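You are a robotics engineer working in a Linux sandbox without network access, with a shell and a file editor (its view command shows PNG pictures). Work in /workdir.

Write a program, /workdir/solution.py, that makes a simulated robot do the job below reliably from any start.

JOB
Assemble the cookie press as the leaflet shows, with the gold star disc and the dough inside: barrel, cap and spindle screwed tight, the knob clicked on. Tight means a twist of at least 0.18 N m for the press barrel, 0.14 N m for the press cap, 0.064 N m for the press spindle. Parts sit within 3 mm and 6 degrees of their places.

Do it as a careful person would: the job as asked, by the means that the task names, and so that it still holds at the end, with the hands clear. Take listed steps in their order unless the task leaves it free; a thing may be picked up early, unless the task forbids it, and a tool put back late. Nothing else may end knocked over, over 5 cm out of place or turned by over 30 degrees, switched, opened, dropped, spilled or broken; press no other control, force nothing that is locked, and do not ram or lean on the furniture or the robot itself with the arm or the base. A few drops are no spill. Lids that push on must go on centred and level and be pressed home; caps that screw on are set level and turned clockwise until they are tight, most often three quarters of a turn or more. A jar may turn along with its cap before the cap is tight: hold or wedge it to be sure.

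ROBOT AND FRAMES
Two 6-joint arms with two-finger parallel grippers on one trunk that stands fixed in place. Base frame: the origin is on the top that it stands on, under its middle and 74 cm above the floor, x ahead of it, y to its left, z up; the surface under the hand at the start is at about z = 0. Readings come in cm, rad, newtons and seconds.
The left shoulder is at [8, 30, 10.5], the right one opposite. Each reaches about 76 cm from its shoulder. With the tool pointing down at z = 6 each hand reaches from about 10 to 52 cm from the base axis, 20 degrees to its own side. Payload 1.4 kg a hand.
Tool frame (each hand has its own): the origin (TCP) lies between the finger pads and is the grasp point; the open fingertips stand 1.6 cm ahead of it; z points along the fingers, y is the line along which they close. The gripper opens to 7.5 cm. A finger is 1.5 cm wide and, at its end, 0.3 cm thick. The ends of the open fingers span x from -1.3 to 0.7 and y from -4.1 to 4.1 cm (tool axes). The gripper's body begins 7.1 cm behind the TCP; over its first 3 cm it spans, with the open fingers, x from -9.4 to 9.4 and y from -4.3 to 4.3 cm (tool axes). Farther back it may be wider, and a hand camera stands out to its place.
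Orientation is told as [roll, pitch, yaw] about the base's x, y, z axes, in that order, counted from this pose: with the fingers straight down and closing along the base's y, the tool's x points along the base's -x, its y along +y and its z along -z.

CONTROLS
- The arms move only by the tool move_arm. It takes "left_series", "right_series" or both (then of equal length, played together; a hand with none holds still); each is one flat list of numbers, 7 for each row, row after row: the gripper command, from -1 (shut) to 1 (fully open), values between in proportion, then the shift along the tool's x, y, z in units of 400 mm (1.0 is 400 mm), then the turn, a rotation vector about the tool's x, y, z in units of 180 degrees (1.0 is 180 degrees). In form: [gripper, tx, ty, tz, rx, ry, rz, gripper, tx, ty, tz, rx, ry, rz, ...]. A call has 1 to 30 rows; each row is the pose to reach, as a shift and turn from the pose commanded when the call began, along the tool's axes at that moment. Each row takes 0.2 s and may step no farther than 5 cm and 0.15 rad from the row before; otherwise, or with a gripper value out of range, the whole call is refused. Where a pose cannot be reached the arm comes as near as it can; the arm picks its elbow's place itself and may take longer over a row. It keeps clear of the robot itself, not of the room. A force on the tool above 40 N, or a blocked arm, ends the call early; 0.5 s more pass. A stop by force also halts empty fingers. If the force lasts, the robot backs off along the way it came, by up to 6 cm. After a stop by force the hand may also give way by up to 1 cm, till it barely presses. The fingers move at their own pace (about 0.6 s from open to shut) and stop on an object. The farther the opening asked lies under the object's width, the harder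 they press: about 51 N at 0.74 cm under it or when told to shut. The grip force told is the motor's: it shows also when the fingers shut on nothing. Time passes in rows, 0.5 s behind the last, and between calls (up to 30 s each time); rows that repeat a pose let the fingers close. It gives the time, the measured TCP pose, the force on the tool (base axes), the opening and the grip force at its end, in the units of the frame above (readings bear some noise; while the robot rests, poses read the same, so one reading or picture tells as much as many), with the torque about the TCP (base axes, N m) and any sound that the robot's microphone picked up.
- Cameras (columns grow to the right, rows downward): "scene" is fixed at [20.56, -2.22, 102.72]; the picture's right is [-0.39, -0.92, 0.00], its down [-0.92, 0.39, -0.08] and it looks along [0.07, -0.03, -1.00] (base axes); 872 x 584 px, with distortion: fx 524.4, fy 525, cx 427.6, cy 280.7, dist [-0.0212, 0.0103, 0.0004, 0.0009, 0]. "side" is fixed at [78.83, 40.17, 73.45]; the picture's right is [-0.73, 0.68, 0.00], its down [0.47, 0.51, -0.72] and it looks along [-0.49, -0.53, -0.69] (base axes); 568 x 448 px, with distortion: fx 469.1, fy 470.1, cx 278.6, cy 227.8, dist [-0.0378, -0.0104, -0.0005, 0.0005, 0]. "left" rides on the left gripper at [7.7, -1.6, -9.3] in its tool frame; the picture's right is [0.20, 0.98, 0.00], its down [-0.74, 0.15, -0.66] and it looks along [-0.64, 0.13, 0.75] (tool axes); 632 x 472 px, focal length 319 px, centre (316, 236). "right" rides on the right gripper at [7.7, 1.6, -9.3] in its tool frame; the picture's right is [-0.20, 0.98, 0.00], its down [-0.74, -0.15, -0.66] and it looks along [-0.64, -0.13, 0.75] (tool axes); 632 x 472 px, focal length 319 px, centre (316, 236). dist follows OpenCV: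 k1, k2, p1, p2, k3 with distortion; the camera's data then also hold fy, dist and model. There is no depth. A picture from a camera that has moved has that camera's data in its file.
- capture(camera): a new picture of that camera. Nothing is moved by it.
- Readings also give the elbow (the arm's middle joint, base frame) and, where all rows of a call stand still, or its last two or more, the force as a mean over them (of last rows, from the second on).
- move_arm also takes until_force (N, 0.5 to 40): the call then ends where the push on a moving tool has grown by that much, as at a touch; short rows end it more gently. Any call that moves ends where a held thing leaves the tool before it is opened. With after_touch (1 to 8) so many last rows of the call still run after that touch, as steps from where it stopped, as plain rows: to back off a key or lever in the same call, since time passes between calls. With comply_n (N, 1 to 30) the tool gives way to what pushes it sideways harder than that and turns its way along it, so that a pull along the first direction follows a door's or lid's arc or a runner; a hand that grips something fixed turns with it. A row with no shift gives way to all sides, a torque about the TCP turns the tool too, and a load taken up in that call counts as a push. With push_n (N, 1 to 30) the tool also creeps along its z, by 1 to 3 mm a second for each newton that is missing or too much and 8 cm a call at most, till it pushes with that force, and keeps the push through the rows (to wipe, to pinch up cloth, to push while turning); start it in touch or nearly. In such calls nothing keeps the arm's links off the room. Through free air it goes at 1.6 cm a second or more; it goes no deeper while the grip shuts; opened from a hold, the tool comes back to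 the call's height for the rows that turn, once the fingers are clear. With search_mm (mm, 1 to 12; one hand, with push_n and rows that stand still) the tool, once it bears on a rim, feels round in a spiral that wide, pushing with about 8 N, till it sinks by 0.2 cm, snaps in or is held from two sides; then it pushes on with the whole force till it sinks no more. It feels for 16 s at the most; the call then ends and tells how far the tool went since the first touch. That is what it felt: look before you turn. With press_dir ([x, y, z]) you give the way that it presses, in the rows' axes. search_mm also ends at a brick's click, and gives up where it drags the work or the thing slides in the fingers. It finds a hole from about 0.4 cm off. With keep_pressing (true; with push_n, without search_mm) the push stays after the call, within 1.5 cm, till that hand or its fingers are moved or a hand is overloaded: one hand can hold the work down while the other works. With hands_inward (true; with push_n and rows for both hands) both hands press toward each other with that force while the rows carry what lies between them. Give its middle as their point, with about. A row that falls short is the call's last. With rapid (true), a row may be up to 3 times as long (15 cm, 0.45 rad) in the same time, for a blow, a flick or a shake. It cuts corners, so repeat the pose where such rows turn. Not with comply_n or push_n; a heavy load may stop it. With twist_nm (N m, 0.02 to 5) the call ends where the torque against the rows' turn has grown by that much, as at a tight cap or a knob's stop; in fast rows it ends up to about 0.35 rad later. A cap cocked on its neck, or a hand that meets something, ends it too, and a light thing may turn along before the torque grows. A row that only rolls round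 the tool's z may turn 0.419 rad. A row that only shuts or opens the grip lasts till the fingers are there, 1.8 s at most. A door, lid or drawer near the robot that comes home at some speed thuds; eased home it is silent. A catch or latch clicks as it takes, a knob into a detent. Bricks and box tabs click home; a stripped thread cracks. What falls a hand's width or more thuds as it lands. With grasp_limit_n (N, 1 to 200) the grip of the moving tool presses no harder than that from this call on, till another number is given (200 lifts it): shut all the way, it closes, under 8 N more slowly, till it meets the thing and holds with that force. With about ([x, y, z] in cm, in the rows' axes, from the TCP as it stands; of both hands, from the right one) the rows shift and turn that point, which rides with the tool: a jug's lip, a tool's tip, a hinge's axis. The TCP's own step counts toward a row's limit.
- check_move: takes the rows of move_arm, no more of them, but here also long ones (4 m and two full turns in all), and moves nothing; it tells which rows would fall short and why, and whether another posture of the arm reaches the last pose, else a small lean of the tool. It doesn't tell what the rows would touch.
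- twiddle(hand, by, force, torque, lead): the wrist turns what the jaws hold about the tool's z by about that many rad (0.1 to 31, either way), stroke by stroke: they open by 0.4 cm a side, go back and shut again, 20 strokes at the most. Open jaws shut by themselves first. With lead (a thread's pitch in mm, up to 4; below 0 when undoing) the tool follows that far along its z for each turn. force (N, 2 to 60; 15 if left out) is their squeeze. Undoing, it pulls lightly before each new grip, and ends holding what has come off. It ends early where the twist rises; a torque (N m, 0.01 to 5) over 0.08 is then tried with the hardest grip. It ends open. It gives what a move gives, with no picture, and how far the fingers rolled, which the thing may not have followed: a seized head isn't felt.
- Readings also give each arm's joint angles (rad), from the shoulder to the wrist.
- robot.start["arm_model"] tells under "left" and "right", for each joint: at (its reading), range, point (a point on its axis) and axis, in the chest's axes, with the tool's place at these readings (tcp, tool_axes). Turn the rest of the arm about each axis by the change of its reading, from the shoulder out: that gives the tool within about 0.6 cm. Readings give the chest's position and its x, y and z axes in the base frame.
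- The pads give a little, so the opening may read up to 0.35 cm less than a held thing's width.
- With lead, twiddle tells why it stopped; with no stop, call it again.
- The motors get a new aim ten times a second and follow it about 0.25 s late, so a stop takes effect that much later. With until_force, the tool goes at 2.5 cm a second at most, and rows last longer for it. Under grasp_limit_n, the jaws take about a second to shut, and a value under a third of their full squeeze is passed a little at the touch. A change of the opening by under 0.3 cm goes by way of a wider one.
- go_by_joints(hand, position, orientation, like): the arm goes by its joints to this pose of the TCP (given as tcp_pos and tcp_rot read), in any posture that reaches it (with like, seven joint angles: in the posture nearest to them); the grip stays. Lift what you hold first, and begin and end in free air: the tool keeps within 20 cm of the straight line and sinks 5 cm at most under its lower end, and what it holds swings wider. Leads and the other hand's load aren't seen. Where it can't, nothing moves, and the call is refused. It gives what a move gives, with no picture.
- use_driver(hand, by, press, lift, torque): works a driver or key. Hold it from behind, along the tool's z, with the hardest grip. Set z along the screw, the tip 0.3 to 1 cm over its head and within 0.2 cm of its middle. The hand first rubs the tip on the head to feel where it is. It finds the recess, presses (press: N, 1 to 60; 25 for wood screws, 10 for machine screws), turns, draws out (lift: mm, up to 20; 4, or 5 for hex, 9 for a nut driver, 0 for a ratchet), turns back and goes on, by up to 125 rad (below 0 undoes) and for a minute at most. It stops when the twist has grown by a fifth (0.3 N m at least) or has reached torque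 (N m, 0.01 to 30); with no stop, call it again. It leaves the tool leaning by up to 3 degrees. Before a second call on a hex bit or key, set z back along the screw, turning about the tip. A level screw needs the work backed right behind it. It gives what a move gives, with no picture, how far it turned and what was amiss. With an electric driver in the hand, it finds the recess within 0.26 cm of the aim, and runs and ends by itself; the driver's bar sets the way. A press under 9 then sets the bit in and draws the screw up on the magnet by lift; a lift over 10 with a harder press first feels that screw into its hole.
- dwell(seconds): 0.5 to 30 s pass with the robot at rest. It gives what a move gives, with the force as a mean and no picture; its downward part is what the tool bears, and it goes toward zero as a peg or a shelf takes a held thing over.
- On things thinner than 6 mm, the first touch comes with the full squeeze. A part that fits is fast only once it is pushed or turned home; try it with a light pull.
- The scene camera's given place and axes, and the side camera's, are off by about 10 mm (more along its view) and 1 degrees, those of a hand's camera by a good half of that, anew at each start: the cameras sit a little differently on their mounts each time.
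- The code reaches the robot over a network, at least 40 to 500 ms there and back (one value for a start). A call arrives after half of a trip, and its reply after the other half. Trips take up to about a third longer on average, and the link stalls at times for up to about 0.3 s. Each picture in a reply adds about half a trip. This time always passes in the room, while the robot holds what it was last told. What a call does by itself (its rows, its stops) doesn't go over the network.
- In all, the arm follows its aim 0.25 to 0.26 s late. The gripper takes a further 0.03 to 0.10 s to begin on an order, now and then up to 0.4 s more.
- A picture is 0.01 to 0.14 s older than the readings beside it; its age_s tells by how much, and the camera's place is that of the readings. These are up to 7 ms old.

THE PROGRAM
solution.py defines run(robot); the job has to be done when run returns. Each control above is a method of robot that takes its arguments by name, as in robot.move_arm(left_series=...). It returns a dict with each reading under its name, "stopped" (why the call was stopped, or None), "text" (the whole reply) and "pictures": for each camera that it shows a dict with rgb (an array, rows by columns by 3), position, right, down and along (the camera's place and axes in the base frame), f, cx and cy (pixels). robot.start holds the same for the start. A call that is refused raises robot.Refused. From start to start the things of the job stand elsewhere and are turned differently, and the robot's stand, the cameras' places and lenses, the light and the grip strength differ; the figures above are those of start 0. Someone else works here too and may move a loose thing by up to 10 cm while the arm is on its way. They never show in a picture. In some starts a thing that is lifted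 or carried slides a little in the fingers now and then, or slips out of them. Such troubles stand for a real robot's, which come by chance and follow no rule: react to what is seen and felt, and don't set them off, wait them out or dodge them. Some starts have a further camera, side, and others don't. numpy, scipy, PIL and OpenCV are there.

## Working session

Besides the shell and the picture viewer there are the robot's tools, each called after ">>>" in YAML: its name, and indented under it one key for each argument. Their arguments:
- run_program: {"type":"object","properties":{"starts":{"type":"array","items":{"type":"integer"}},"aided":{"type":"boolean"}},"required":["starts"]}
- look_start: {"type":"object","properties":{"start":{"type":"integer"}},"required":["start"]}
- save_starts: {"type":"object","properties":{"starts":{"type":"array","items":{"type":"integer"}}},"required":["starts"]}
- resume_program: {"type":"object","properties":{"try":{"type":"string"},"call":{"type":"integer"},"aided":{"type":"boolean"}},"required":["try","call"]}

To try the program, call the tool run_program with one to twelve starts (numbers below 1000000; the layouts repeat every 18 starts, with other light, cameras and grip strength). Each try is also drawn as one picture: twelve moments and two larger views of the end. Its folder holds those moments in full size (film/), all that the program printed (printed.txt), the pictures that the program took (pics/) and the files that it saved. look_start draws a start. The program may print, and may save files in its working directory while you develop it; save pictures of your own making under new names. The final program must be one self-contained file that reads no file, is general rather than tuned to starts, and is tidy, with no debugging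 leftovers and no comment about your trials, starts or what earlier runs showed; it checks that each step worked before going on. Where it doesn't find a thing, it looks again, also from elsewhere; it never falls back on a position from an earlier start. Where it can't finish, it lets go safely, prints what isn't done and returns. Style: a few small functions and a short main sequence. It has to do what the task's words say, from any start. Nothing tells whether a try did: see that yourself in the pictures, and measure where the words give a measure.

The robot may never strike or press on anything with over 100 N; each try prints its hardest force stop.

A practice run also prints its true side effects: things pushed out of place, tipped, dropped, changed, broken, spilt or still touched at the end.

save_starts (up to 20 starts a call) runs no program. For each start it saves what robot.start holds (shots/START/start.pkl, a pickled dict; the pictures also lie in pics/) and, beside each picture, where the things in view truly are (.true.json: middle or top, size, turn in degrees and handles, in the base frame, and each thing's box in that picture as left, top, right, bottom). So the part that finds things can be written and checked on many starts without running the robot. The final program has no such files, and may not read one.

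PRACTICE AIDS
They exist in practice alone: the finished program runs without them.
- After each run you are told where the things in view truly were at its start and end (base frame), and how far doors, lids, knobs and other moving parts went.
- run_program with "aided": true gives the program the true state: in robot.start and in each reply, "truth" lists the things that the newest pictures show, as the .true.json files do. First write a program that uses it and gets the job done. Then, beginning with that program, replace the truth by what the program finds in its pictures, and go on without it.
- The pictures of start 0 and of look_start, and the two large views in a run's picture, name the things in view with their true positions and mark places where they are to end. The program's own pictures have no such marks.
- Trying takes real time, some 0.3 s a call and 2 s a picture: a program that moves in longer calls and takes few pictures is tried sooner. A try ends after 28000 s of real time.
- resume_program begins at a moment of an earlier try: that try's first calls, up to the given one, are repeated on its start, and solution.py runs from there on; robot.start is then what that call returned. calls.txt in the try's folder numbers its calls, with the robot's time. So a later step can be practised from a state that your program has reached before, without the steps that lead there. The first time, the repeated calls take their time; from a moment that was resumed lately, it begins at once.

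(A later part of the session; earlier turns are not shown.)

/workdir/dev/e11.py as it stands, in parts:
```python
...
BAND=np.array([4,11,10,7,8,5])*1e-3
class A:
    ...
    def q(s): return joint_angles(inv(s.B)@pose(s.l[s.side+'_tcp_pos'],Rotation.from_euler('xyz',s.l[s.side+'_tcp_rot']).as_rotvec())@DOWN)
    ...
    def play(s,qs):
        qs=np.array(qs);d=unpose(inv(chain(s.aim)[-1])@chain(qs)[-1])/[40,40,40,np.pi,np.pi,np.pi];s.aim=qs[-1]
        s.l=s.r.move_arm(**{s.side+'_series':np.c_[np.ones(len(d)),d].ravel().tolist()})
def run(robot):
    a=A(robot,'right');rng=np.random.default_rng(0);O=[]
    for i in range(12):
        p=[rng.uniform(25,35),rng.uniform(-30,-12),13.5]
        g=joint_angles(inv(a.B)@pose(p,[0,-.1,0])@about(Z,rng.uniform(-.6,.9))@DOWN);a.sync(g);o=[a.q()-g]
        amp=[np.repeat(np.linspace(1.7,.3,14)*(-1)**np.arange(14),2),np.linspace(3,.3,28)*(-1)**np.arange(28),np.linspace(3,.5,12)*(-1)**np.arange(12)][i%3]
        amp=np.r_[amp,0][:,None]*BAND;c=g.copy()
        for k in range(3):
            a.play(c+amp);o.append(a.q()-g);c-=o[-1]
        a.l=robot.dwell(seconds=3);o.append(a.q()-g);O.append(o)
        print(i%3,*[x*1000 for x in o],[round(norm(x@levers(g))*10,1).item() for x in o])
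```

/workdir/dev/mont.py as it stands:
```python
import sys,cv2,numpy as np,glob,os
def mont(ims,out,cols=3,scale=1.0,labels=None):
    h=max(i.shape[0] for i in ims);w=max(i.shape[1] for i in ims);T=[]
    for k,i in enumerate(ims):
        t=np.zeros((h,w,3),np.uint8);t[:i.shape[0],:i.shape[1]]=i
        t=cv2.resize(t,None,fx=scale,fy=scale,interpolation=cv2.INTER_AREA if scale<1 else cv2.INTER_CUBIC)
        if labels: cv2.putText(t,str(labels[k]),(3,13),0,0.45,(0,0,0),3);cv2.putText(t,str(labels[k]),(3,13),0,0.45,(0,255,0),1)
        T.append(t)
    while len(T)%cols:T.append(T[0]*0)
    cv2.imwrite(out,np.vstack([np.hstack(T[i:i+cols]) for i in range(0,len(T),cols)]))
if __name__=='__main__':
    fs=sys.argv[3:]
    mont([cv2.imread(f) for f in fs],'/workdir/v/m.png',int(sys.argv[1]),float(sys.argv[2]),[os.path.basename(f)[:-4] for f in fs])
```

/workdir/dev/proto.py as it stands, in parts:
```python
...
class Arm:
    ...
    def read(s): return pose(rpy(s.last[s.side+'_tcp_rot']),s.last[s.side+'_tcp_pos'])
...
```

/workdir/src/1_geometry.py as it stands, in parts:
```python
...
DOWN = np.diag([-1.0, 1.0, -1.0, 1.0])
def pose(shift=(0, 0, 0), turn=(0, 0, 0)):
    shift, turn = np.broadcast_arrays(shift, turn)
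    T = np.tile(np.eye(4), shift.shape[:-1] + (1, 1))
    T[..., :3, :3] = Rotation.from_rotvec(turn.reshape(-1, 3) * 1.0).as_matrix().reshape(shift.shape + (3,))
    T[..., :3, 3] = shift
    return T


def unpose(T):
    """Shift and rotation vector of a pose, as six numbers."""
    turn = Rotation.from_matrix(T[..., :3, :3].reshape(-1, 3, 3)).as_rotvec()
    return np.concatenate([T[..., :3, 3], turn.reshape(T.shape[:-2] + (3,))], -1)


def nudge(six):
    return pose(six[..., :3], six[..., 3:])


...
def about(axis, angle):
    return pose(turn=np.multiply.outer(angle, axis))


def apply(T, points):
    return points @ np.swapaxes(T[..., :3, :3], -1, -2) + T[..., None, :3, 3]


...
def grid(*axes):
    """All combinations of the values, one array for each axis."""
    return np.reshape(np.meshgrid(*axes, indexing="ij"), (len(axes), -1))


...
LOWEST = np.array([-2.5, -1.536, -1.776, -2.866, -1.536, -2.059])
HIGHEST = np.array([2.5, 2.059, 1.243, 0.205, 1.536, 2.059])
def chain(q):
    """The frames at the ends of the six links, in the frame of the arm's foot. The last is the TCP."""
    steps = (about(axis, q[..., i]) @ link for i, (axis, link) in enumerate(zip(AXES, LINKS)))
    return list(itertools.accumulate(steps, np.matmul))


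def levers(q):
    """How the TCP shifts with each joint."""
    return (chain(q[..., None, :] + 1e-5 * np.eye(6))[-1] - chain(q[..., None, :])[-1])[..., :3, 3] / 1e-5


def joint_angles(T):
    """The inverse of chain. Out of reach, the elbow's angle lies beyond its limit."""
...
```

```bash
cd /workdir/dev && python3 - <<'EOF'
s=open('e11.py').read()
s=s[:s.index('def run')]+'''def run(robot):
    a=A(robot,'right');rng=np.random.default_rng(0);O={}
    alt=lambda a,b,n:np.linspace(a,b,n)*(-1)**np.arange(n)
    V=[np.repeat(alt(1.7,.3,14),2),np.repeat(alt(1.3,.5,14),2),np.repeat(alt(1.3,.1,14),2),alt(2.4,.5,28),alt(2.4,.5,12),np.repeat(alt(1.4,.4,8),2),np.repeat(alt(1.3,.4,9),3)]
    for i in range(56):
        p=[rng.uniform(25,35),rng.uniform(-30,-12),13.5]
        g=joint_angles(inv(a.B)@pose(p,[0,-.1,0])@about(Z,rng.uniform(-.6,.9))@DOWN);a.play(np.linspace(a.aim,g,20));o=[a.q()-g]
        a.play(g+np.r_[V[i%7],0][:,None]*BAND*[1,1,-1,1,-1,1]);o.append(a.q()-g)
        O.setdefault(i%7,[]).append(np.r_[o[1]*1000,[norm(x@levers(g))*10 for x in o]])
    for k,v in O.items():print(k,np.mean(v,0),np.std(v,0))
'''
open('e11.py','w').write(s)
EOF
cat ../src/1_geometry.py e11.py > ../solution.py
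```

```text
(no output)
```

>>> run_program:
  starts: [32,53]
  aided: true

```text
start 32: the program ran to its end; ended at 578 s after 113 calls; force stops 0; side effects: none; picture: runs/019_start32/film.png
truly, at the start (base frame, cm): press foot ring middle [34.3, -6.3, 2.9], turned -158.0 degrees; star disc middle [30.5, 13.2, 2.8], turned -90.0 degrees; sealing ring middle [38.5, 11.7, 2.8], turned -90.0 degrees; dough roll middle [37.0, 2.4, 5.2], turned -167.0 degrees; press piston middle [22.6, -30.9, 1.6], turned 127.0 degrees; press barrel middle [21.2, -1.2, 5.5], turned -59.0 degrees; press cap middle [30.8, -21.3, 2.7], turned -38.0 degrees; press spindle middle [20.7, 6.8, 4.3], turned -152.0 degrees; press knob middle [44.6, -5.0, 2.6], turned -81.0 degrees; slit disc middle [30.5, 21.2, 2.8], turned -90.0 degrees; cookie press board middle [43.0, -1.8, 2.1], turned -90.0 degrees; leaflet middle [71.3, -2.4, 13.3], turned -90.0 degrees
truly, at the end (base frame, cm): press foot ring middle [34.3, -6.3, 2.9], turned -158.0 degrees; star disc middle [30.5, 13.2, 2.8], turned -90.0 degrees; sealing ring middle [38.5, 11.7, 2.8], turned -90.0 degrees; dough roll middle [37.0, 2.4, 5.2], turned -167.0 degrees; press piston middle [22.6, -30.9, 1.6], turned 127.0 degrees; press barrel middle [21.2, -1.2, 5.5], turned -59.0 degrees; press cap middle [30.8, -21.3, 2.7], turned -38.0 degrees; press spindle middle [20.7, 6.8, 4.3], turned -152.0 degrees; press knob middle [44.6, -5.0, 2.6], turned -81.0 degrees; slit disc middle [30.5, 21.2, 2.8], turned -90.0 degrees; cookie press board middle [43.0, -1.8, 2.1], turned -90.0 degrees; leaflet middle [71.3, -2.4, 13.3], turned -90.0 degrees
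0 [-0.2  2.7  1.7 -0.6 -0.   1.   1.8  1.2] [1.1 1.6 1.7 1.4 0.6 1.9 0.8 0.5]
1 [-0.5  2.   1.6 -0.9 -0.8  0.3  2.9  1.1] [2.6 1.6 1.6 1.4 2.2 1.7 1.1 0.3]
2 [-0.8  1.5  1.1 -0.2  1.5  1.9  2.   0.8] [0.9 1.2 1.9 2.  1.3 1.1 0.7 0.4]
3 [-0.8  2.8  2.6 -1.4  0.7 -0.2  1.8  1.5] [1.1 1.6 3.2 2.6 1.2 1.4 0.7 0.6]
4 [-0.9  3.   0.2  1.2  0.7  0.7  1.6  1.1] [2.1 2.1 2.7 2.1 1.7 1.1 0.6 0.4]
5 [-0.7  2.6  2.6 -1.3  0.4 -0.1  2.4  1.5] [1.9 1.6 2.8 2.4 1.4 1.5 1.1 0.5]
6 [-0.3  1.6  2.4 -1.2 -0.3  0.9  1.8  1.2] [1.7 1.9 1.7 1.5 1.7 1.7 0.8 0.4]

start 53: the program ran to its end; ended at 567 s after 113 calls; force stops 0; side effects: none; picture: runs/019_start53/film.png
truly, at the start (base frame, cm): press foot ring middle [38.5, -11.2, 2.9], turned 90.0 degrees; star disc middle [30.5, 13.2, 2.8], turned -90.0 degrees; sealing ring middle [38.5, 11.7, 2.8], turned -90.0 degrees; dough roll middle [20.6, 4.8, 1.8], turned -89.0 degrees; press piston middle [30.2, -13.7, 2.8], turned -78.0 degrees; press barrel middle [47.1, 7.1, 6.7], turned -148.0 degrees; press cap middle [33.4, -37.0, 2.7], turned 68.0 degrees; press spindle middle [22.0, -4.4, 4.3], turned -37.0 degrees; press knob middle [42.6, -19.5, 2.6], turned -93.0 degrees; slit disc middle [30.5, 21.2, 2.8], turned -90.0 degrees; cookie press board middle [43.0, -1.8, 2.1], turned -90.0 degrees; leaflet middle [71.0, -2.8, 13.3], turned -90.0 degrees
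truly, at the end (base frame, cm): press foot ring middle [38.5, -11.2, 2.9], turned 90.0 degrees; star disc middle [30.5, 13.2, 2.8], turned -90.0 degrees; sealing ring middle [38.5, 11.7, 2.8], turned -90.0 degrees; dough roll middle [20.6, 4.8, 1.8], turned -89.0 degrees; press piston middle [30.2, -13.7, 2.8], turned -78.0 degrees; press barrel middle [47.1, 7.1, 6.7], turned -148.0 degrees; press cap middle [33.4, -37.0, 2.7], turned 68.0 degrees; press spindle middle [22.0, -4.4, 4.3], turned -37.0 degrees; press knob middle [42.6, -19.5, 2.6], turned -93.0 degrees; slit disc middle [30.5, 21.2, 2.8], turned -90.0 degrees; cookie press board middle [43.0, -1.8, 2.1], turned -90.0 degrees; leaflet middle [71.0, -2.8, 13.3], turned -90.0 degrees
0 [-0.6  2.1  1.4 -0.  -0.7 -0.2  2.3  1. ] [1.5 0.8 1.6 2.  1.6 0.9 1.  0.4]
1 [-0.7  1.7  2.6 -0.8 -0.8  1.1  3.3  1.2] [1.4 1.  1.6 1.6 1.2 1.4 1.3 0.3]
2 [-0.7  1.8  2.8 -1.6 -1.   0.7  2.7  1.3] [1.6 1.7 1.6 1.5 0.7 1.1 1.  0.4]
3 [-0.2  2.6  1.5 -0.  -0.3  0.1  2.3  1.2] [1.8 1.3 1.2 1.2 0.8 1.2 0.9 0.2]
4 [-1.1  2.2  2.1 -0.5 -0.1  1.5  2.5  1.2] [1.7 1.3 0.9 0.5 1.6 0.9 1.2 0.2]
5 [-0.6  2.2  1.9 -0.6 -0.4  0.2  2.9  1.3] [2.3 1.5 3.1 2.7 1.7 2.4 1.4 0.4]
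6 [ 0.6  3.2  1.2 -0.7 -0.8  0.1  1.9  1.3] [2.  2.1 1.7 1.6 1.2 1.9 1.2 0.3]
```

```bash
cd /workdir/dev
cat > t2.py <<'EOF'
exec(open('../src/1_geometry.py').read())
np.set_printoptions(precision=2,suppress=True,linewidth=200)
rng=np.random.default_rng(0)
B=pose([6,-30,0]);MOUNT=pose([7.77,1.6,-9.24],[-.515,-.633,1.69])
def tcp(q,e): return B@nudge(e[...,:6])@chain(q+e[...,6:12]+e[...,12:18]*levers(q)[...,2])[-1]
def cam(q,e): return tcp(q,e)@MOUNT@nudge(e[...,18:])
sig=np.array([1,1,1,.015,.015,.02, .02,.015,.03,.07,.07,.07, 1e-6,3e-4,1e-3,1e-3,1e-3,1e-3, .02,.02,.03,.003,.003,.003])
def jac(f,q):
    q=q[:,None];return unpose(inv(f(q,np.zeros((1,1,24))))@f(q,np.diag(sig)[None]*1e-3)).swapaxes(1,2)*1e3
q=np.round(rng.uniform([0,-.9,-1.3,-.9,-.7,-1.9],[1.5,1,.8,.1,.7,1.9],(60000,6)),1);T=B@chain(q)[-1]
H=np.array([[0,4,1.6],[0,-4,1.6],[-9.8,6.5,-6],[-9.8,-6.5,-6],[10.5,3,-10],[1,6.5,-6],[1,-6.5,-6]]);P=apply(T,H)
ok=(P[...,2].min(1)>16)&(P[...,1].min(1)>-38)&(P[...,0].min(1)>9)&(P[...,0].max(1)<52)&(P[...,1].max(1)<12)&(T[:,2,3]<26)
q,T=q[ok],T[ok];G=np.c_[grid(np.arange(24,50,3.),np.arange(-24,20,3.),[2]).T];C=apply(inv(T@MOUNT),G);u=C[...,:2]/C[...,2:]*319+[316,236]
v=((C[...,2]>0)&(norm(C,axis=2)<48)&(u[...,0]>10)&(u[...,0]<620)&(u[...,1]>5)&(u[...,1]<270)).mean(1)
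print(len(q),np.percentile(v,[50,80,90,99]));ok=v>.45;q,T,v=q[ok],T[ok],v[ok];print(len(q))
J=jac(cam,q)/np.array([.07,.07,.07,.0025,.0025,.0025])[:,None]*np.sqrt(v)[:,None,None];I=J.swapaxes(1,2)@J
n=600;W=pose(rng.uniform([16,-38,3],[50,8,16],(n,3)))@pose(turn=rng.normal(0,.25,(n,3))*[1,1,4]+[0,-.15,.5])@DOWN;qw=joint_angles(inv(B)@W);qw=qw[((qw>LOWEST)&(qw<HIGHEST)).all(1)]
Jw=jac(tcp,qw)*np.array([1,1,1,10,10,10])[:,None];A=(Jw.swapaxes(1,2)@Jw).mean(0)
S=[int(v.argmax())]
for k in range(30):
    if len(S)==8:S.pop(1)
    c=np.einsum('nij,ji->n',inv(np.eye(24)+I[S].sum(0)+I),A);S.append(int(c.argmin()))
    if k<8 or k==29:print(k,c.min()**.5)
for i in S:print(q[i].tolist(),T[i,:3,3],v[i].round(2))
EOF
python3 t2.py
```

```text
2162 [0.32 0.53 0.61 0.77]
711
0 0.36357381175337905
1 0.2438501742105713
2 0.19663345258359938
3 0.17220155288911865
4 0.1554380190227058
5 0.14251984991318328
6 0.13257855242761038
7 0.1325785524276096
29 0.1282864949474615
[1.0, 0.1, -0.4, 0.1, -0.3, -0.7] [24.19 -5.76 19.91] 0.89
[1.3, -0.2, 0.2, -0.7, -0.7, 1.6] [28.45 -1.76 23.24] 0.59
[0.5, 0.4, -0.9, 0.1, 0.1, -1.9] [42.61 -3.39 25.79] 0.53
[0.0, -0.9, 0.4, -0.2, 0.4, 0.7] [ 22.23 -26.13  18.62] 0.59
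[1.4, 0.3, -0.4, 0.1, -0.6, 1.6] [24.78  2.31 19.6 ] 0.69
[0.1, -0.1, -0.1, -0.0, 0.5, 1.1] [ 32.29 -22.81  17.98] 0.67
[0.3, -0.2, 0.2, -0.8, 0.6, 1.9] [ 42.27 -12.55  21.04] 0.59
[0.1, -0.0, 0.0, -0.3, 0.7, -1.2] [ 35.33 -13.14  19.73] 0.56
```

```bash
cd /workdir/src && cat > 3_arm.py <<'EOF'


# ---------------------------------------------------------------- moving an arm

PLAY = np.array([4, 11, -10, 7, -8, 5]) * 1e-3     # how far friction lets each joint trail its aim
STIFFNESS = np.array([80, 80, 80, 11, 11, 10])     # N m per rad
# How far the readings may be off: the arm's foot (6), joint offsets (6), joint sag (6), camera mount (6).
ARM_DOUBT = np.array([1, 1, 1, .015, .015, .02, .02, .015, .03, .06, .06, .06,
                      1e-6, 3e-4, 1e-3, 1e-3, 1e-3, 1e-3, .5, .5, .5, .006, .006, .006])


class Arm:
    """One arm. Joint angles are those that the motors read, poses are true ones."""

    def __init__(self, robot, side):
        self.robot, self.side, self.reading = robot, side, robot.start
        self.mirror = np.array([-1, 1, 1, 1, -1, -1]) if side == "left" else np.ones(6)
        self.foot = pose([6, -30 * self.mirror[0], 0])
        self.mount = inv(self.read_pose()) @ told_pose(robot.start["pictures"][side])
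        self.error, self.doubt = np.zeros(24), ARM_DOUBT
        self.aim, self.aim_known, self.opening, self.held = self.joints(), False, 7.5, None

    def read(self, name):
        return np.array(self.reading[f"{self.side}_{name}"])

    def read_pose(self):
        return pose(self.read("tcp_pos"), Rotation.from_euler("xyz", self.read("tcp_rot")).as_rotvec()) @ DOWN

    def joints(self):
        return joint_angles(inv(self.foot) @ self.read_pose())

    def play(self, rows, **options):
        """Aims at the rows of joint angles in turn. Tells whether all of them ran."""
        for part in np.array_split(np.clip(rows, LOWEST + .003, HIGHEST - .003), (len(rows) + 20) // 21):
            steps = unpose(inv(chain(self.aim)[-1]) @ chain(part)[-1]) / np.repeat([40, np.pi], 3)
            series = np.insert(steps, 0, self.opening / 3.75 - 1, axis=1).ravel().tolist()
            self.reading = self.robot.move_arm(**{f"{self.side}_series": series}, **options)
            self.aim = part[-1]
            if self.reading["stopped"] or "out of reach" in self.reading["text"]:
                self.aim, self.aim_known = self.joints(), False
                return False
        return True

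    def renew_aim(self):
        """Rows count from the robot's own aim, which is not told: this sets it."""
        T = self.foot @ chain(self.aim)[-1] @ DOWN
        self.reading = self.robot.go_by_joints(hand=self.side, position=T[:3, 3].tolist(),
                                               orientation=Rotation.from_matrix(T[:3, :3]).as_euler("xyz").tolist())
        self.aim_known = True


def told_pose(picture):
    axes = np.transpose([picture["right"], picture["down"], picture["along"]])
    return pose(picture["position"], Rotation.from_matrix(axes).as_rotvec())


def route(corners, pace=3.0):
    """Rows of joint angles that lead from the first corner through the others."""
    rows = []
    for a, b in zip(corners, corners[1:]):
        T = chain(np.linspace(a, b, 9))[-1]
        step = norm(unpose(inv(T[:-1]) @ T[1:]).reshape(8, 2, 3), axis=2) / [pace, 0.13]
        rows.extend(np.linspace(a, b, int(8 * step.max()) + 2)[1:])
    return np.array(rows)
EOF
cd ../dev && cat > e12.py <<'EOF'
import pickle
VIEWS=np.array([[1.0,.1,-.4,.1,-.3,-.7],[.5,.4,-.9,.1,.1,-1.9],[.1,0,0,-.3,.7,-1.2],[.1,-.1,-.1,0,.5,1.1],[.3,-.2,.2,-.8,.6,1.9],[1.4,.3,-.4,.1,-.6,1.6],[1.3,-.2,.2,-.7,-.7,1.6],[0,-.9,.4,-.2,.4,.7]])
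PARK=joint_angles(pose([15,0,28],[0,-.85,0])@DOWN)
def run(robot):
    arms=[Arm(robot,s) for s in('right','left')];LOG=[]
    def snap(c):LOG.append((c,dict(last().reading),robot.capture(camera=c)))
    last=lambda:max(arms,key=lambda a:a.reading['clock'])
    for a in arms:
        a.renew_aim();T=chain(a.aim)[-1]
        up=[joint_angles(pose(T[:3,3]*[1,1,0]+[0,0,z],[0,-p,0])@DOWN) for z,p in((14,0),(18,.2))]
        ok=a.play(route([a.aim,*up,PARK]))
    snap('scene')
    if 'side' in robot.start['pictures']:snap('side')
    for a in arms:
        for v in VIEWS*a.mirror:
            mid=(a.aim+v)/2-[0,.05,.1,0,0,0]
            ok&=a.play(route([a.aim,mid,v]));snap(a.side)
        ok&=a.play(route([a.aim,PARK]))
    if not ok:print('short')
    pickle.dump((robot.start,LOG),open('log.pkl','wb'))
EOF
cat ../src/1_geometry.py ../src/3_arm.py e12.py > ../solution.py; cat > t3.py <<'EOF'
exec(open('../solution.py').read())
print(PARK)
H=np.array([[0,4,1.6],[0,-4,1.6],[-9.8,6.5,-6],[-9.8,-6.5,-6],[10.5,3,-10],[1,6.5,-6],[1,-6.5,-6]])
V=[PARK,*VIEWS,PARK]
for a,b in zip(V,V[1:]):
    P=apply(pose([6,-30,0])@chain(route([a,b]))[-1],H);print(P.min((0,1)).round(1),P.max((0,1)).round(1))
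EOF
python3 t3.py
```

```text
[ 0.         -0.81557433 -0.01177564 -0.02265003 -0.          0.        ]
[  7.6 -35.5  18. ] [34.   3.1 39.2]
[ 11.5 -15.3  18.5] [49.1  6.1 38.2]
[ 28.6 -25.9  16.3] [49.3  1.9 37.6]
[ 19.3 -35.4  14.4] [ 45.1 -10.7  32.7]
[ 26.1 -35.3  15.1] [45.5 -8.6 31.1]
[ 12.5 -24.8  13.3] [44.9 10.4 33.8]
[ 13.2 -13.2  17.6] [30.4 10.3 34. ]
[  9.8 -35.9  16.1] [35.5  5.  31.6]
[  6.5 -36.5  18.1] [ 27.2 -18.5  39.3]
```

>>> run_program:
  starts: [18,19,21,23,24,25,26,28,29,30,31,34]
  aided: true

```text
start 18: the program ran to its end; ended at 64 s after 40 calls; force stops 0; side effects: none; picture: runs/020_start18/film.png
truly, at the start (base frame, cm): press foot ring middle [22.1, -13.2, 1.7], turned -160.0 degrees; star disc middle [30.5, 13.2, 2.8], turned -90.0 degrees; sealing ring middle [38.5, 11.7, 2.8], turned -90.0 degrees; dough roll middle [36.0, -18.3, 5.2], turned 89.0 degrees; press piston middle [47.1, -3.3, 2.8], turned -122.0 degrees; press barrel middle [46.6, 6.0, 6.7], turned -138.0 degrees; press cap middle [47.3, -13.4, 2.7], turned -4.0 degrees; press spindle middle [46.3, -25.1, 2.1], turned -44.0 degrees; press knob middle [32.6, -3.3, 2.6], turned 131.0 degrees; slit disc middle [30.5, 21.2, 2.8], turned -90.0 degrees; cookie press board middle [43.0, -1.8, 2.1], turned -90.0 degrees; leaflet middle [71.0, -4.3, 13.3], turned -91.0 degrees
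truly, at the end (base frame, cm): press foot ring middle [22.1, -13.2, 1.7], turned -160.0 degrees; star disc middle [30.5, 13.2, 2.8], turned -90.0 degrees; sealing ring middle [38.5, 11.7, 2.8], turned -90.0 degrees; dough roll middle [36.0, -18.3, 5.2], turned 89.0 degrees; press piston middle [47.1, -3.3, 2.8], turned -122.0 degrees; press barrel middle [46.6, 6.0, 6.7], turned -138.0 degrees; press cap middle [47.3, -13.4, 2.7], turned -4.0 degrees; press spindle middle [46.3, -25.1, 2.1], turned -44.0 degrees; press knob middle [32.6, -3.3, 2.6], turned 131.0 degrees; slit disc middle [30.5, 21.2, 2.8], turned -90.0 degrees; cookie press board middle [43.0, -1.8, 2.1], turned -90.0 degrees

start 19: the program ran to its end; ended at 63 s after 40 calls; force stops 0; side effects: none; picture: runs/020_start19/film.png
truly, at the start (base frame, cm): press foot ring middle [20.1, -8.6, 2.5], turned -56.0 degrees; star disc middle [25.7, 13.6, 2.8], turned -91.0 degrees; sealing ring middle [33.7, 12.0, 2.8], turned -91.0 degrees; dough roll middle [23.8, 2.8, 5.2], turned -5.0 degrees; press piston middle [43.6, -19.7, 2.8], turned 30.0 degrees; press barrel middle [43.9, 18.0, 6.7], turned 14.0 degrees; press cap middle [16.6, -22.6, 1.5], turned 95.0 degrees; press spindle middle [27.2, -36.2, 2.1], turned -48.0 degrees; press knob middle [40.0, 3.1, 2.6], turned 178.0 degrees; slit disc middle [25.8, 21.6, 2.8], turned -91.0 degrees; cookie press board middle [37.9, -1.6, 2.1], turned -91.0 degrees; leaflet middle [66.0, -2.8, 13.3], turned -90.0 degrees
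truly, at the end (base frame, cm): press foot ring middle [20.1, -8.6, 2.5], turned -56.0 degrees; star disc middle [25.7, 13.6, 2.8], turned -91.0 degrees; sealing ring middle [33.7, 12.0, 2.8], turned -91.0 degrees; dough roll middle [23.8, 2.8, 5.2], turned -5.0 degrees; press piston middle [43.6, -19.7, 2.8], turned 30.0 degrees; press barrel middle [43.9, 18.0, 6.7], turned 14.0 degrees; press cap middle [16.6, -22.6, 1.5], turned 95.0 degrees; press spindle middle [27.2, -36.2, 2.1], turned -48.0 degrees; press knob middle [40.0, 3.1, 2.6], turned 178.0 degrees; slit disc middle [25.8, 21.6, 2.8], turned -91.0 degrees; cookie press board middle [37.9, -1.6, 2.1], turned -91.0 degrees
short

start 21: the program ran to its end; ended at 63 s after 40 calls; force stops 0; side effects: none; picture: runs/020_start21/film.png
truly, at the start (base frame, cm): press foot ring middle [21.4, -24.0, 1.7], turned -169.0 degrees; star disc middle [30.5, 13.2, 2.8], turned -90.0 degrees; sealing ring middle [38.5, 11.7, 2.8], turned -90.0 degrees; dough roll middle [33.7, -29.9, 5.2], turned -167.0 degrees; press piston middle [21.8, 8.7, 1.6], turned -39.0 degrees; press barrel middle [18.3, 1.5, 2.4], turned -92.0 degrees; press cap middle [25.2, -35.4, 2.2], turned -146.0 degrees; press spindle middle [33.4, -12.3, 2.1], turned 32.0 degrees; press knob middle [34.6, 2.6, 2.6], turned -36.0 degrees; slit disc middle [30.5, 21.2, 2.8], turned -90.0 degrees; cookie press board middle [43.0, -1.8, 2.1], turned -90.0 degrees; leaflet middle [70.4, -3.6, 13.3], turned -90.0 degrees
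truly, at the end (base frame, cm): press foot ring middle [21.4, -24.0, 1.7], turned -169.0 degrees; star disc middle [30.5, 13.2, 2.8], turned -90.0 degrees; sealing ring middle [38.5, 11.7, 2.8], turned -90.0 degrees; dough roll middle [33.7, -29.9, 5.2], turned -167.0 degrees; press piston middle [21.8, 8.7, 1.6], turned -39.0 degrees; press barrel middle [18.3, 1.5, 2.4], turned -92.0 degrees; press cap middle [25.2, -35.4, 2.2], turned -146.0 degrees; press spindle middle [33.4, -12.3, 2.1], turned 32.0 degrees; press knob middle [34.6, 2.6, 2.6], turned -36.0 degrees; slit disc middle [30.5, 21.2, 2.8], turned -90.0 degrees; cookie press board middle [43.0, -1.8, 2.1], turned -90.0 degrees

start 23: the program ran to its end; ended at 63 s after 40 calls; force stops 0; side effects: none; picture: runs/020_start23/film.png
truly, at the start (base frame, cm): press foot ring middle [36.3, 3.0, 2.9], turned -107.0 degrees; star disc middle [30.5, 13.2, 2.8], turned -90.0 degrees; sealing ring middle [38.5, 11.7, 2.8], turned -90.0 degrees; dough roll middle [21.1, -16.8, 1.9], turned 89.0 degrees; press piston middle [46.2, -33.2, 2.8], turned 10.0 degrees; press barrel middle [19.7, 0.1, 2.4], turned -91.0 degrees; press cap middle [35.6, -16.0, 2.7], turned -61.0 degrees; press spindle middle [38.5, -32.7, 2.1], turned 180.0 degrees; press knob middle [19.2, -35.6, 1.4], turned -100.0 degrees; slit disc middle [30.5, 21.2, 2.8], turned -90.0 degrees; cookie press board middle [43.0, -1.8, 2.1], turned -90.0 degrees; leaflet middle [71.0, -2.8, 13.3], turned -90.0 degrees
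truly, at the end (base frame, cm): press foot ring middle [36.3, 3.0, 2.9], turned -107.0 degrees; star disc middle [30.5, 13.2, 2.8], turned -90.0 degrees; sealing ring middle [38.5, 11.7, 2.8], turned -90.0 degrees; dough roll middle [21.1, -16.8, 1.9], turned 89.0 degrees; press piston middle [46.2, -33.2, 2.8], turned 10.0 degrees; press barrel middle [19.7, 0.1, 2.4], turned -91.0 degrees; press cap middle [35.6, -16.0, 2.7], turned -61.0 degrees; press spindle middle [38.5, -32.7, 2.1], turned 180.0 degrees; press knob middle [19.2, -35.6, 1.4], turned -100.0 degrees; slit disc middle [30.5, 21.2, 2.8], turned -90.0 degrees; cookie press board middle [43.0, -1.8, 2.1], turned -90.0 degrees

start 24: the program ran to its end; ended at 65 s after 40 calls; force stops 0; side effects: none; picture: runs/020_start24/film.png
truly, at the start (base frame, cm): press foot ring middle [21.9, -1.2, 1.7], turned 22.0 degrees; star disc middle [30.5, 13.2, 2.8], turned -90.0 degrees; sealing ring middle [38.5, 11.7, 2.8], turned -90.0 degrees; dough roll middle [43.1, -35.7, 5.2], turned -40.0 degrees; press piston middle [42.1, -13.6, 2.8], turned -138.0 degrees; press barrel middle [44.8, 2.8, 6.7], turned -98.0 degrees; press cap middle [27.2, -37.1, 2.3], turned -126.0 degrees; press spindle middle [44.0, 10.1, 2.1], turned -40.0 degrees; press knob middle [25.2, -13.0, 1.5], turned 9.0 degrees; slit disc middle [30.5, 21.2, 2.8], turned -90.0 degrees; cookie press board middle [43.0, -1.8, 2.1], turned -90.0 degrees; leaflet middle [71.0, -2.8, 13.3], turned -90.0 degrees
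truly, at the end (base frame, cm): press foot ring middle [21.9, -1.2, 1.7], turned 22.0 degrees; star disc middle [30.5, 13.2, 2.8], turned -90.0 degrees; sealing ring middle [38.5, 11.7, 2.8], turned -90.0 degrees; dough roll middle [43.1, -35.7, 5.2], turned -40.0 degrees; press piston middle [42.1, -13.6, 2.8], turned -138.0 degrees; press barrel middle [44.8, 2.8, 6.7], turned -98.0 degrees; press cap middle [27.2, -37.1, 2.3], turned -126.0 degrees; press spindle middle [44.0, 10.1, 2.1], turned -40.0 degrees; press knob middle [25.2, -13.0, 1.5], turned 9.0 degrees; slit disc middle [30.5, 21.2, 2.8], turned -90.0 degrees; cookie press board middle [43.0, -1.8, 2.1], turned -90.0 degrees

start 25: the program ran to its end; ended at 72 s after 40 calls; force stops 0; side effects: none; picture: runs/020_start25/film.png
truly, at the start (base frame, cm): press foot ring middle [28.1, -8.2, 2.9], turned 84.0 degrees; star disc middle [30.5, 13.2, 2.8], turned -90.0 degrees; sealing ring middle [38.5, 11.7, 2.8], turned -90.0 degrees; dough roll middle [44.8, 6.8, 5.2], turned -23.0 degrees; press piston middle [34.0, 2.8, 2.8], turned -43.0 degrees; press barrel middle [45.9, 21.6, 6.7], turned 2.0 degrees; press cap middle [23.7, -30.8, 1.5], turned -123.0 degrees; press spindle middle [49.2, -19.2, 2.1], turned 164.0 degrees; press knob middle [42.0, -3.4, 2.6], turned -160.0 degrees; slit disc middle [30.5, 21.2, 2.8], turned -90.0 degrees; cookie press board middle [43.0, -1.8, 2.1], turned -90.0 degrees; leaflet middle [71.3, -4.9, 13.3], turned -91.0 degrees
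truly, at the end (base frame, cm): press foot ring middle [28.1, -8.2, 2.9], turned 84.0 degrees; star disc middle [30.5, 13.2, 2.8], turned -90.0 degrees; sealing ring middle [38.5, 11.7, 2.8], turned -90.0 degrees; dough roll middle [44.8, 6.8, 5.2], turned -23.0 degrees; press piston middle [34.0, 2.8, 2.8], turned -43.0 degrees; press barrel middle [45.9, 21.6, 6.7], turned 2.0 degrees; press cap middle [23.7, -30.8, 1.5], turned -123.0 degrees; press spindle middle [49.2, -19.2, 2.1], turned 164.0 degrees; press knob middle [42.0, -3.4, 2.6], turned -160.0 degrees; slit disc middle [30.5, 21.2, 2.8], turned -90.0 degrees
short

start 26: the program ran to its end; ended at 63 s after 40 calls; force stops 0; side effects: none; picture: runs/020_start26/film.png
truly, at the start (base frame, cm): press foot ring middle [28.7, -6.3, 2.3], turned 78.0 degrees; star disc middle [35.5, 13.2, 2.8], turned -90.0 degrees; sealing ring middle [43.5, 11.7, 2.8], turned -90.0 degrees; dough roll middle [26.6, -20.8, 4.0], turned -117.0 degrees; press piston middle [30.8, 3.0, 2.3], turned 62.0 degrees; press barrel middle [40.3, 28.8, 6.7], turned -99.0 degrees; press cap middle [26.9, -29.3, 1.5], turned 145.0 degrees; press spindle middle [46.2, -27.0, 2.1], turned -111.0 degrees; press knob middle [49.8, -18.2, 2.6], turned -43.0 degrees; slit disc middle [35.5, 21.2, 2.8], turned -90.0 degrees; cookie press board middle [48.0, -1.8, 2.1], turned -90.0 degrees; leaflet middle [76.0, -2.8, 13.3], turned -90.0 degrees
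truly, at the end (base frame, cm): press foot ring middle [28.7, -6.3, 2.3], turned 78.0 degrees; star disc middle [35.5, 13.2, 2.8], turned -90.0 degrees; sealing ring middle [43.5, 11.7, 2.8], turned -90.0 degrees; dough roll middle [26.6, -20.8, 4.0], turned -117.0 degrees; press piston middle [30.8, 3.0, 2.3], turned 62.0 degrees; press barrel middle [40.3, 28.8, 6.7], turned -99.0 degrees; press cap middle [26.9, -29.3, 1.5], turned 145.0 degrees; press spindle middle [46.2, -27.0, 2.1], turned -111.0 degrees; press knob middle [49.8, -18.2, 2.6], turned -43.0 degrees; slit disc middle [35.5, 21.2, 2.8], turned -90.0 degrees

start 28: the program ran to its end; ended at 64 s after 40 calls; force stops 0; side effects: none; picture: runs/020_start28/film.png
truly, at the start (base frame, cm): press foot ring middle [29.8, 3.4, 2.9], turned 121.0 degrees; star disc middle [30.5, 13.2, 2.8], turned -90.0 degrees; sealing ring middle [38.5, 11.7, 2.8], turned -90.0 degrees; dough roll middle [46.5, -21.7, 5.2], turned 76.0 degrees; press piston middle [36.0, -39.0, 2.3], turned -130.0 degrees; press barrel middle [37.6, 27.4, 6.7], turned 153.0 degrees; press cap middle [39.9, -27.1, 2.7], turned -88.0 degrees; press spindle middle [23.8, -30.2, 4.3], turned 121.0 degrees; press knob middle [47.9, 4.0, 2.6], turned -13.0 degrees; slit disc middle [30.5, 21.2, 2.8], turned -90.0 degrees; cookie press board middle [43.0, -1.8, 2.1], turned -90.0 degrees; leaflet middle [71.0, -2.8, 13.3], turned -90.0 degrees
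truly, at the end (base frame, cm): press foot ring middle [29.8, 3.4, 2.9], turned 121.0 degrees; star disc middle [30.5, 13.2, 2.8], turned -90.0 degrees; sealing ring middle [38.5, 11.7, 2.8], turned -90.0 degrees; dough roll middle [46.5, -21.7, 5.2], turned 76.0 degrees; press piston middle [36.0, -39.0, 2.3], turned -130.0 degrees; press barrel middle [37.6, 27.4, 6.7], turned 153.0 degrees; press cap middle [39.9, -27.1, 2.7], turned -88.0 degrees; press spindle middle [23.8, -30.2, 4.3], turned 121.0 degrees; press knob middle [47.9, 4.0, 2.6], turned -13.0 degrees; slit disc middle [30.5, 21.2, 2.8], turned -90.0 degrees

start 29: the program ran to its end; ended at 69 s after 40 calls; force stops 0; side effects: none; picture: runs/020_start29/film.png
truly, at the start (base frame, cm): press foot ring middle [27.7, -10.6, 1.7], turned -115.0 degrees; star disc middle [35.5, 13.2, 2.8], turned -90.0 degrees; sealing ring middle [43.5, 11.7, 2.8], turned -90.0 degrees; dough roll middle [48.9, -16.7, 5.2], turned -31.0 degrees; press piston middle [29.1, -20.9, 1.6], turned -71.0 degrees; press barrel middle [48.4, 21.0, 6.7], turned 9.0 degrees; press cap middle [44.2, -27.9, 2.7], turned -19.0 degrees; press spindle middle [28.5, -2.0, 4.3], turned -103.0 degrees; press knob middle [47.1, -37.3, 2.6], turned 81.0 degrees; slit disc middle [35.5, 21.2, 2.8], turned -90.0 degrees; cookie press board middle [48.0, -1.8, 2.1], turned -90.0 degrees; leaflet middle [76.2, -3.9, 13.3], turned -88.0 degrees
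truly, at the end (base frame, cm): press foot ring middle [27.7, -10.6, 1.7], turned -115.0 degrees; star disc middle [35.5, 13.2, 2.8], turned -90.0 degrees; sealing ring middle [43.5, 11.7, 2.8], turned -90.0 degrees; dough roll middle [48.9, -16.7, 5.2], turned -31.0 degrees; press piston middle [29.1, -20.9, 1.6], turned -71.0 degrees; press barrel middle [48.4, 21.0, 6.7], turned 9.0 degrees; press cap middle [44.2, -27.9, 2.7], turned -19.0 degrees; press spindle middle [28.5, -2.0, 4.3], turned -103.0 degrees; press knob middle [47.1, -37.3, 2.6], turned 81.0 degrees; slit disc middle [35.5, 21.2, 2.8], turned -90.0 degrees

start 30: the program ran to its end; ended at 68 s after 40 calls; force stops 0; side effects: none; picture: runs/020_start30/film.png
truly, at the start (base frame, cm): press foot ring middle [31.5, -12.6, 2.9], turned -97.0 degrees; star disc middle [30.5, 13.2, 2.8], turned -90.0 degrees; sealing ring middle [38.5, 11.7, 2.8], turned -90.0 degrees; dough roll middle [28.5, 4.0, 5.2], turned -5.0 degrees; press piston middle [37.4, 4.6, 2.8], turned -34.0 degrees; press barrel middle [46.9, 21.9, 6.7], turned 60.0 degrees; press cap middle [44.8, -9.9, 2.7], turned -81.0 degrees; press spindle middle [26.4, -37.0, 1.8], turned 109.0 degrees; press knob middle [21.9, -19.8, 1.4], turned -119.0 degrees; slit disc middle [30.5, 21.2, 2.8], turned -90.0 degrees; cookie press board middle [43.0, -1.8, 2.1], turned -90.0 degrees; leaflet middle [71.2, -4.7, 13.3], turned -93.0 degrees
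truly, at the end (base frame, cm): press foot ring middle [31.5, -12.6, 2.9], turned -97.0 degrees; star disc middle [30.5, 13.2, 2.8], turned -90.0 degrees; sealing ring middle [38.5, 11.7, 2.8], turned -90.0 degrees; dough roll middle [28.5, 4.0, 5.2], turned -5.0 degrees; press piston middle [37.4, 4.6, 2.8], turned -34.0 degrees; press barrel middle [46.9, 21.9, 6.7], turned 60.0 degrees; press cap middle [44.8, -9.9, 2.7], turned -81.0 degrees; press spindle middle [26.4, -37.0, 1.8], turned 109.0 degrees; press knob middle [21.9, -19.8, 1.4], turned -119.0 degrees; slit disc middle [30.5, 21.2, 2.8], turned -90.0 degrees; cookie press board middle [43.0, -1.8, 2.1], turned -90.0 degrees

start 31: the program ran to its end; ended at 63 s after 40 calls; force stops 0; side effects: none; picture: runs/020_start31/film.png
truly, at the start (base frame, cm): press foot ring middle [41.1, 2.6, 2.9], turned -97.0 degrees; star disc middle [25.5, 13.2, 2.8], turned -90.0 degrees; sealing ring middle [33.5, 11.7, 2.8], turned -90.0 degrees; dough roll middle [16.3, 0.1, 1.8], turned -89.0 degrees; press piston middle [41.6, -10.8, 2.8], turned 178.0 degrees; press barrel middle [33.5, -7.1, 6.7], turned -137.0 degrees; press cap middle [15.8, -20.9, 1.5], turned -88.0 degrees; press spindle middle [34.5, -18.4, 2.1], turned 100.0 degrees; press knob middle [28.0, -37.5, 2.6], turned 180.0 degrees; slit disc middle [25.5, 21.2, 2.8], turned -90.0 degrees; cookie press board middle [38.0, -1.8, 2.1], turned -90.0 degrees; leaflet middle [65.6, -3.7, 13.3], turned -89.0 degrees
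truly, at the end (base frame, cm): press foot ring middle [41.1, 2.6, 2.9], turned -97.0 degrees; star disc middle [25.5, 13.2, 2.8], turned -90.0 degrees; sealing ring middle [33.5, 11.7, 2.8], turned -90.0 degrees; dough roll middle [16.3, 0.1, 1.8], turned -89.0 degrees; press piston middle [41.6, -10.8, 2.8], turned 178.0 degrees; press barrel middle [33.5, -7.1, 6.7], turned -137.0 degrees; press cap middle [15.8, -20.9, 1.5], turned -88.0 degrees; press spindle middle [34.5, -18.4, 2.1], turned 100.0 degrees; press knob middle [28.0, -37.5, 2.6], turned 180.0 degrees; slit disc middle [25.5, 21.2, 2.8], turned -90.0 degrees; cookie press board middle [38.0, -1.8, 2.1], turned -90.0 degrees
short

start 34: the program ran to its end; ended at 73 s after 40 calls; force stops 0; side effects: none; picture: runs/020_start34/film.png
truly, at the start (base frame, cm): press foot ring middle [48.7, 26.6, 2.9], turned -63.0 degrees; star disc middle [35.5, 13.2, 2.8], turned -90.0 degrees; sealing ring middle [43.5, 11.7, 2.8], turned -90.0 degrees; dough roll middle [51.6, 15.4, 5.2], turned -124.0 degrees; press piston middle [46.4, -37.7, 2.8], turned -29.0 degrees; press barrel middle [48.6, 0.5, 6.7], turned -99.0 degrees; press cap middle [35.3, -36.2, 2.7], turned -128.0 degrees; press spindle middle [44.2, -9.1, 2.1], turned 122.0 degrees; press knob middle [32.7, -10.6, 2.6], turned -53.0 degrees; slit disc middle [35.5, 21.2, 2.8], turned -90.0 degrees; cookie press board middle [48.0, -1.8, 2.1], turned -90.0 degrees; leaflet middle [76.0, -5.8, 13.3], turned -91.0 degrees
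truly, at the end (base frame, cm): press foot ring middle [48.7, 26.6, 2.9], turned -63.0 degrees; star disc middle [35.5, 13.2, 2.8], turned -90.0 degrees; sealing ring middle [43.5, 11.7, 2.8], turned -90.0 degrees; dough roll middle [51.6, 15.4, 5.2], turned -124.0 degrees; press piston middle [46.4, -37.7, 2.8], turned -29.0 degrees; press barrel middle [48.6, 0.5, 6.7], turned -99.0 degrees; press cap middle [35.3, -36.2, 2.7], turned -128.0 degrees; press spindle middle [44.2, -9.1, 2.1], turned 122.0 degrees; press knob middle [32.7, -10.6, 2.6], turned -53.0 degrees; slit disc middle [35.5, 21.2, 2.8], turned -90.0 degrees
```

```bash
cd /workdir; python3 - <<'EOF'
import pickle,glob
for f in sorted(glob.glob('runs/020_*/log.pkl')):
    st,L=pickle.load(open(f,'rb'));print(f,[l[0][0] for l in L].count('s'),st['left_tcp_pos'],st['left_tcp_rot'],st['right_tcp_pos'],st['right_tcp_rot'],[(i,l[1]['text'][-200:]) for i,l in enumerate(L) if 'out of reach' in l[1]['text'] or l[1]['stopped']])
EOF
python3 dev/mont.py 3 0.7 runs/020_start*/pics/00[1-9]_scene.png
```

```text
runs/020_start18/log.pkl 2 [39.96, 29.38, 10.8] [-0.014, 0.002, 0.003] [39.89, -29.45, 12.06] [0.011, 0.016, -0.009] []
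runs/020_start19/log.pkl 2 [39.8, 29.53, 11.68] [-0.009, 0.009, 0.005] [39.66, -29.58, 12.23] [0.01, 0.028, 0.002] [(9, 'on: [-0.01, -0.01, 10.5]\nchest axes: [[1.0, 0.0, 0.0], [0.0, 1.0, 0.0], [0.0, 0.0, 1.0]]\nstops so far: 1\nstopped in row 10 (right hand): the arm was blocked; the commanded pose is now the measured one')]
runs/020_start21/log.pkl 2 [39.69, 29.48, 11.57] [-0.008, 0.014, 0.003] [39.93, -29.47, 12.07] [0.011, 0.017, -0.006] []
runs/020_start23/log.pkl 2 [39.72, 29.45, 11.55] [-0.012, 0.013, 0.004] [39.85, -29.5, 12.04] [0.01, 0.019, -0.005] []
runs/020_start24/log.pkl 2 [39.84, 29.42, 11.39] [-0.014, 0.005, 0.002] [39.87, -29.45, 11.97] [0.013, 0.021, -0.002] []
runs/020_start25/log.pkl 2 [39.82, 29.47, 12.52] [-0.01, 0.005, 0.004] [39.44, -29.55, 12.56] [0.009, 0.035, -0.003] [(9, 'tion: [-0.0, 0.01, 10.49]\nchest axes: [[1.0, 0.0, 0.0], [0.0, 1.0, 0.0], [0.0, 0.0, 1.0]]\nstops so far: 1\nstopped in row 9 (right hand): the arm was blocked; the commanded pose is now the measured one')]
runs/020_start26/log.pkl 2 [39.66, 29.45, 12.23] [-0.012, 0.012, 0.002] [39.84, -29.57, 12.02] [0.009, 0.021, -0.002] []
runs/020_start28/log.pkl 2 [39.43, 29.46, 13.92] [-0.012, 0.024, 0.002] [39.87, -29.52, 12.12] [0.009, 0.021, -0.005] []
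runs/020_start29/log.pkl 2 [39.86, 29.43, 11.79] [-0.012, 0.003, 0.002] [39.82, -29.49, 12.06] [0.01, 0.021, -0.002] []
runs/020_start30/log.pkl 2 [39.73, 29.47, 11.63] [-0.009, 0.011, 0.002] [39.95, -29.53, 12.05] [0.013, 0.016, 0.019] []
runs/020_start31/log.pkl 2 [39.73, 29.41, 11.57] [-0.012, 0.009, 0.002] [39.79, -29.49, 12.08] [0.009, 0.025, -0.011] [(9, 'tion: [0.01, 0.01, 10.5]\nchest axes: [[1.0, 0.0, 0.0], [0.0, 1.0, 0.0], [0.0, 0.0, 1.0]]\nstops so far: 1\nstopped in row 10 (right hand): the arm was blocked; the commanded pose is now the measured one')]
runs/020_start34/log.pkl 2 [39.54, 29.44, 11.59] [-0.01, 0.019, 0.002] [39.85, -29.54, 12.08] [0.009, 0.019, -0.006] []
```

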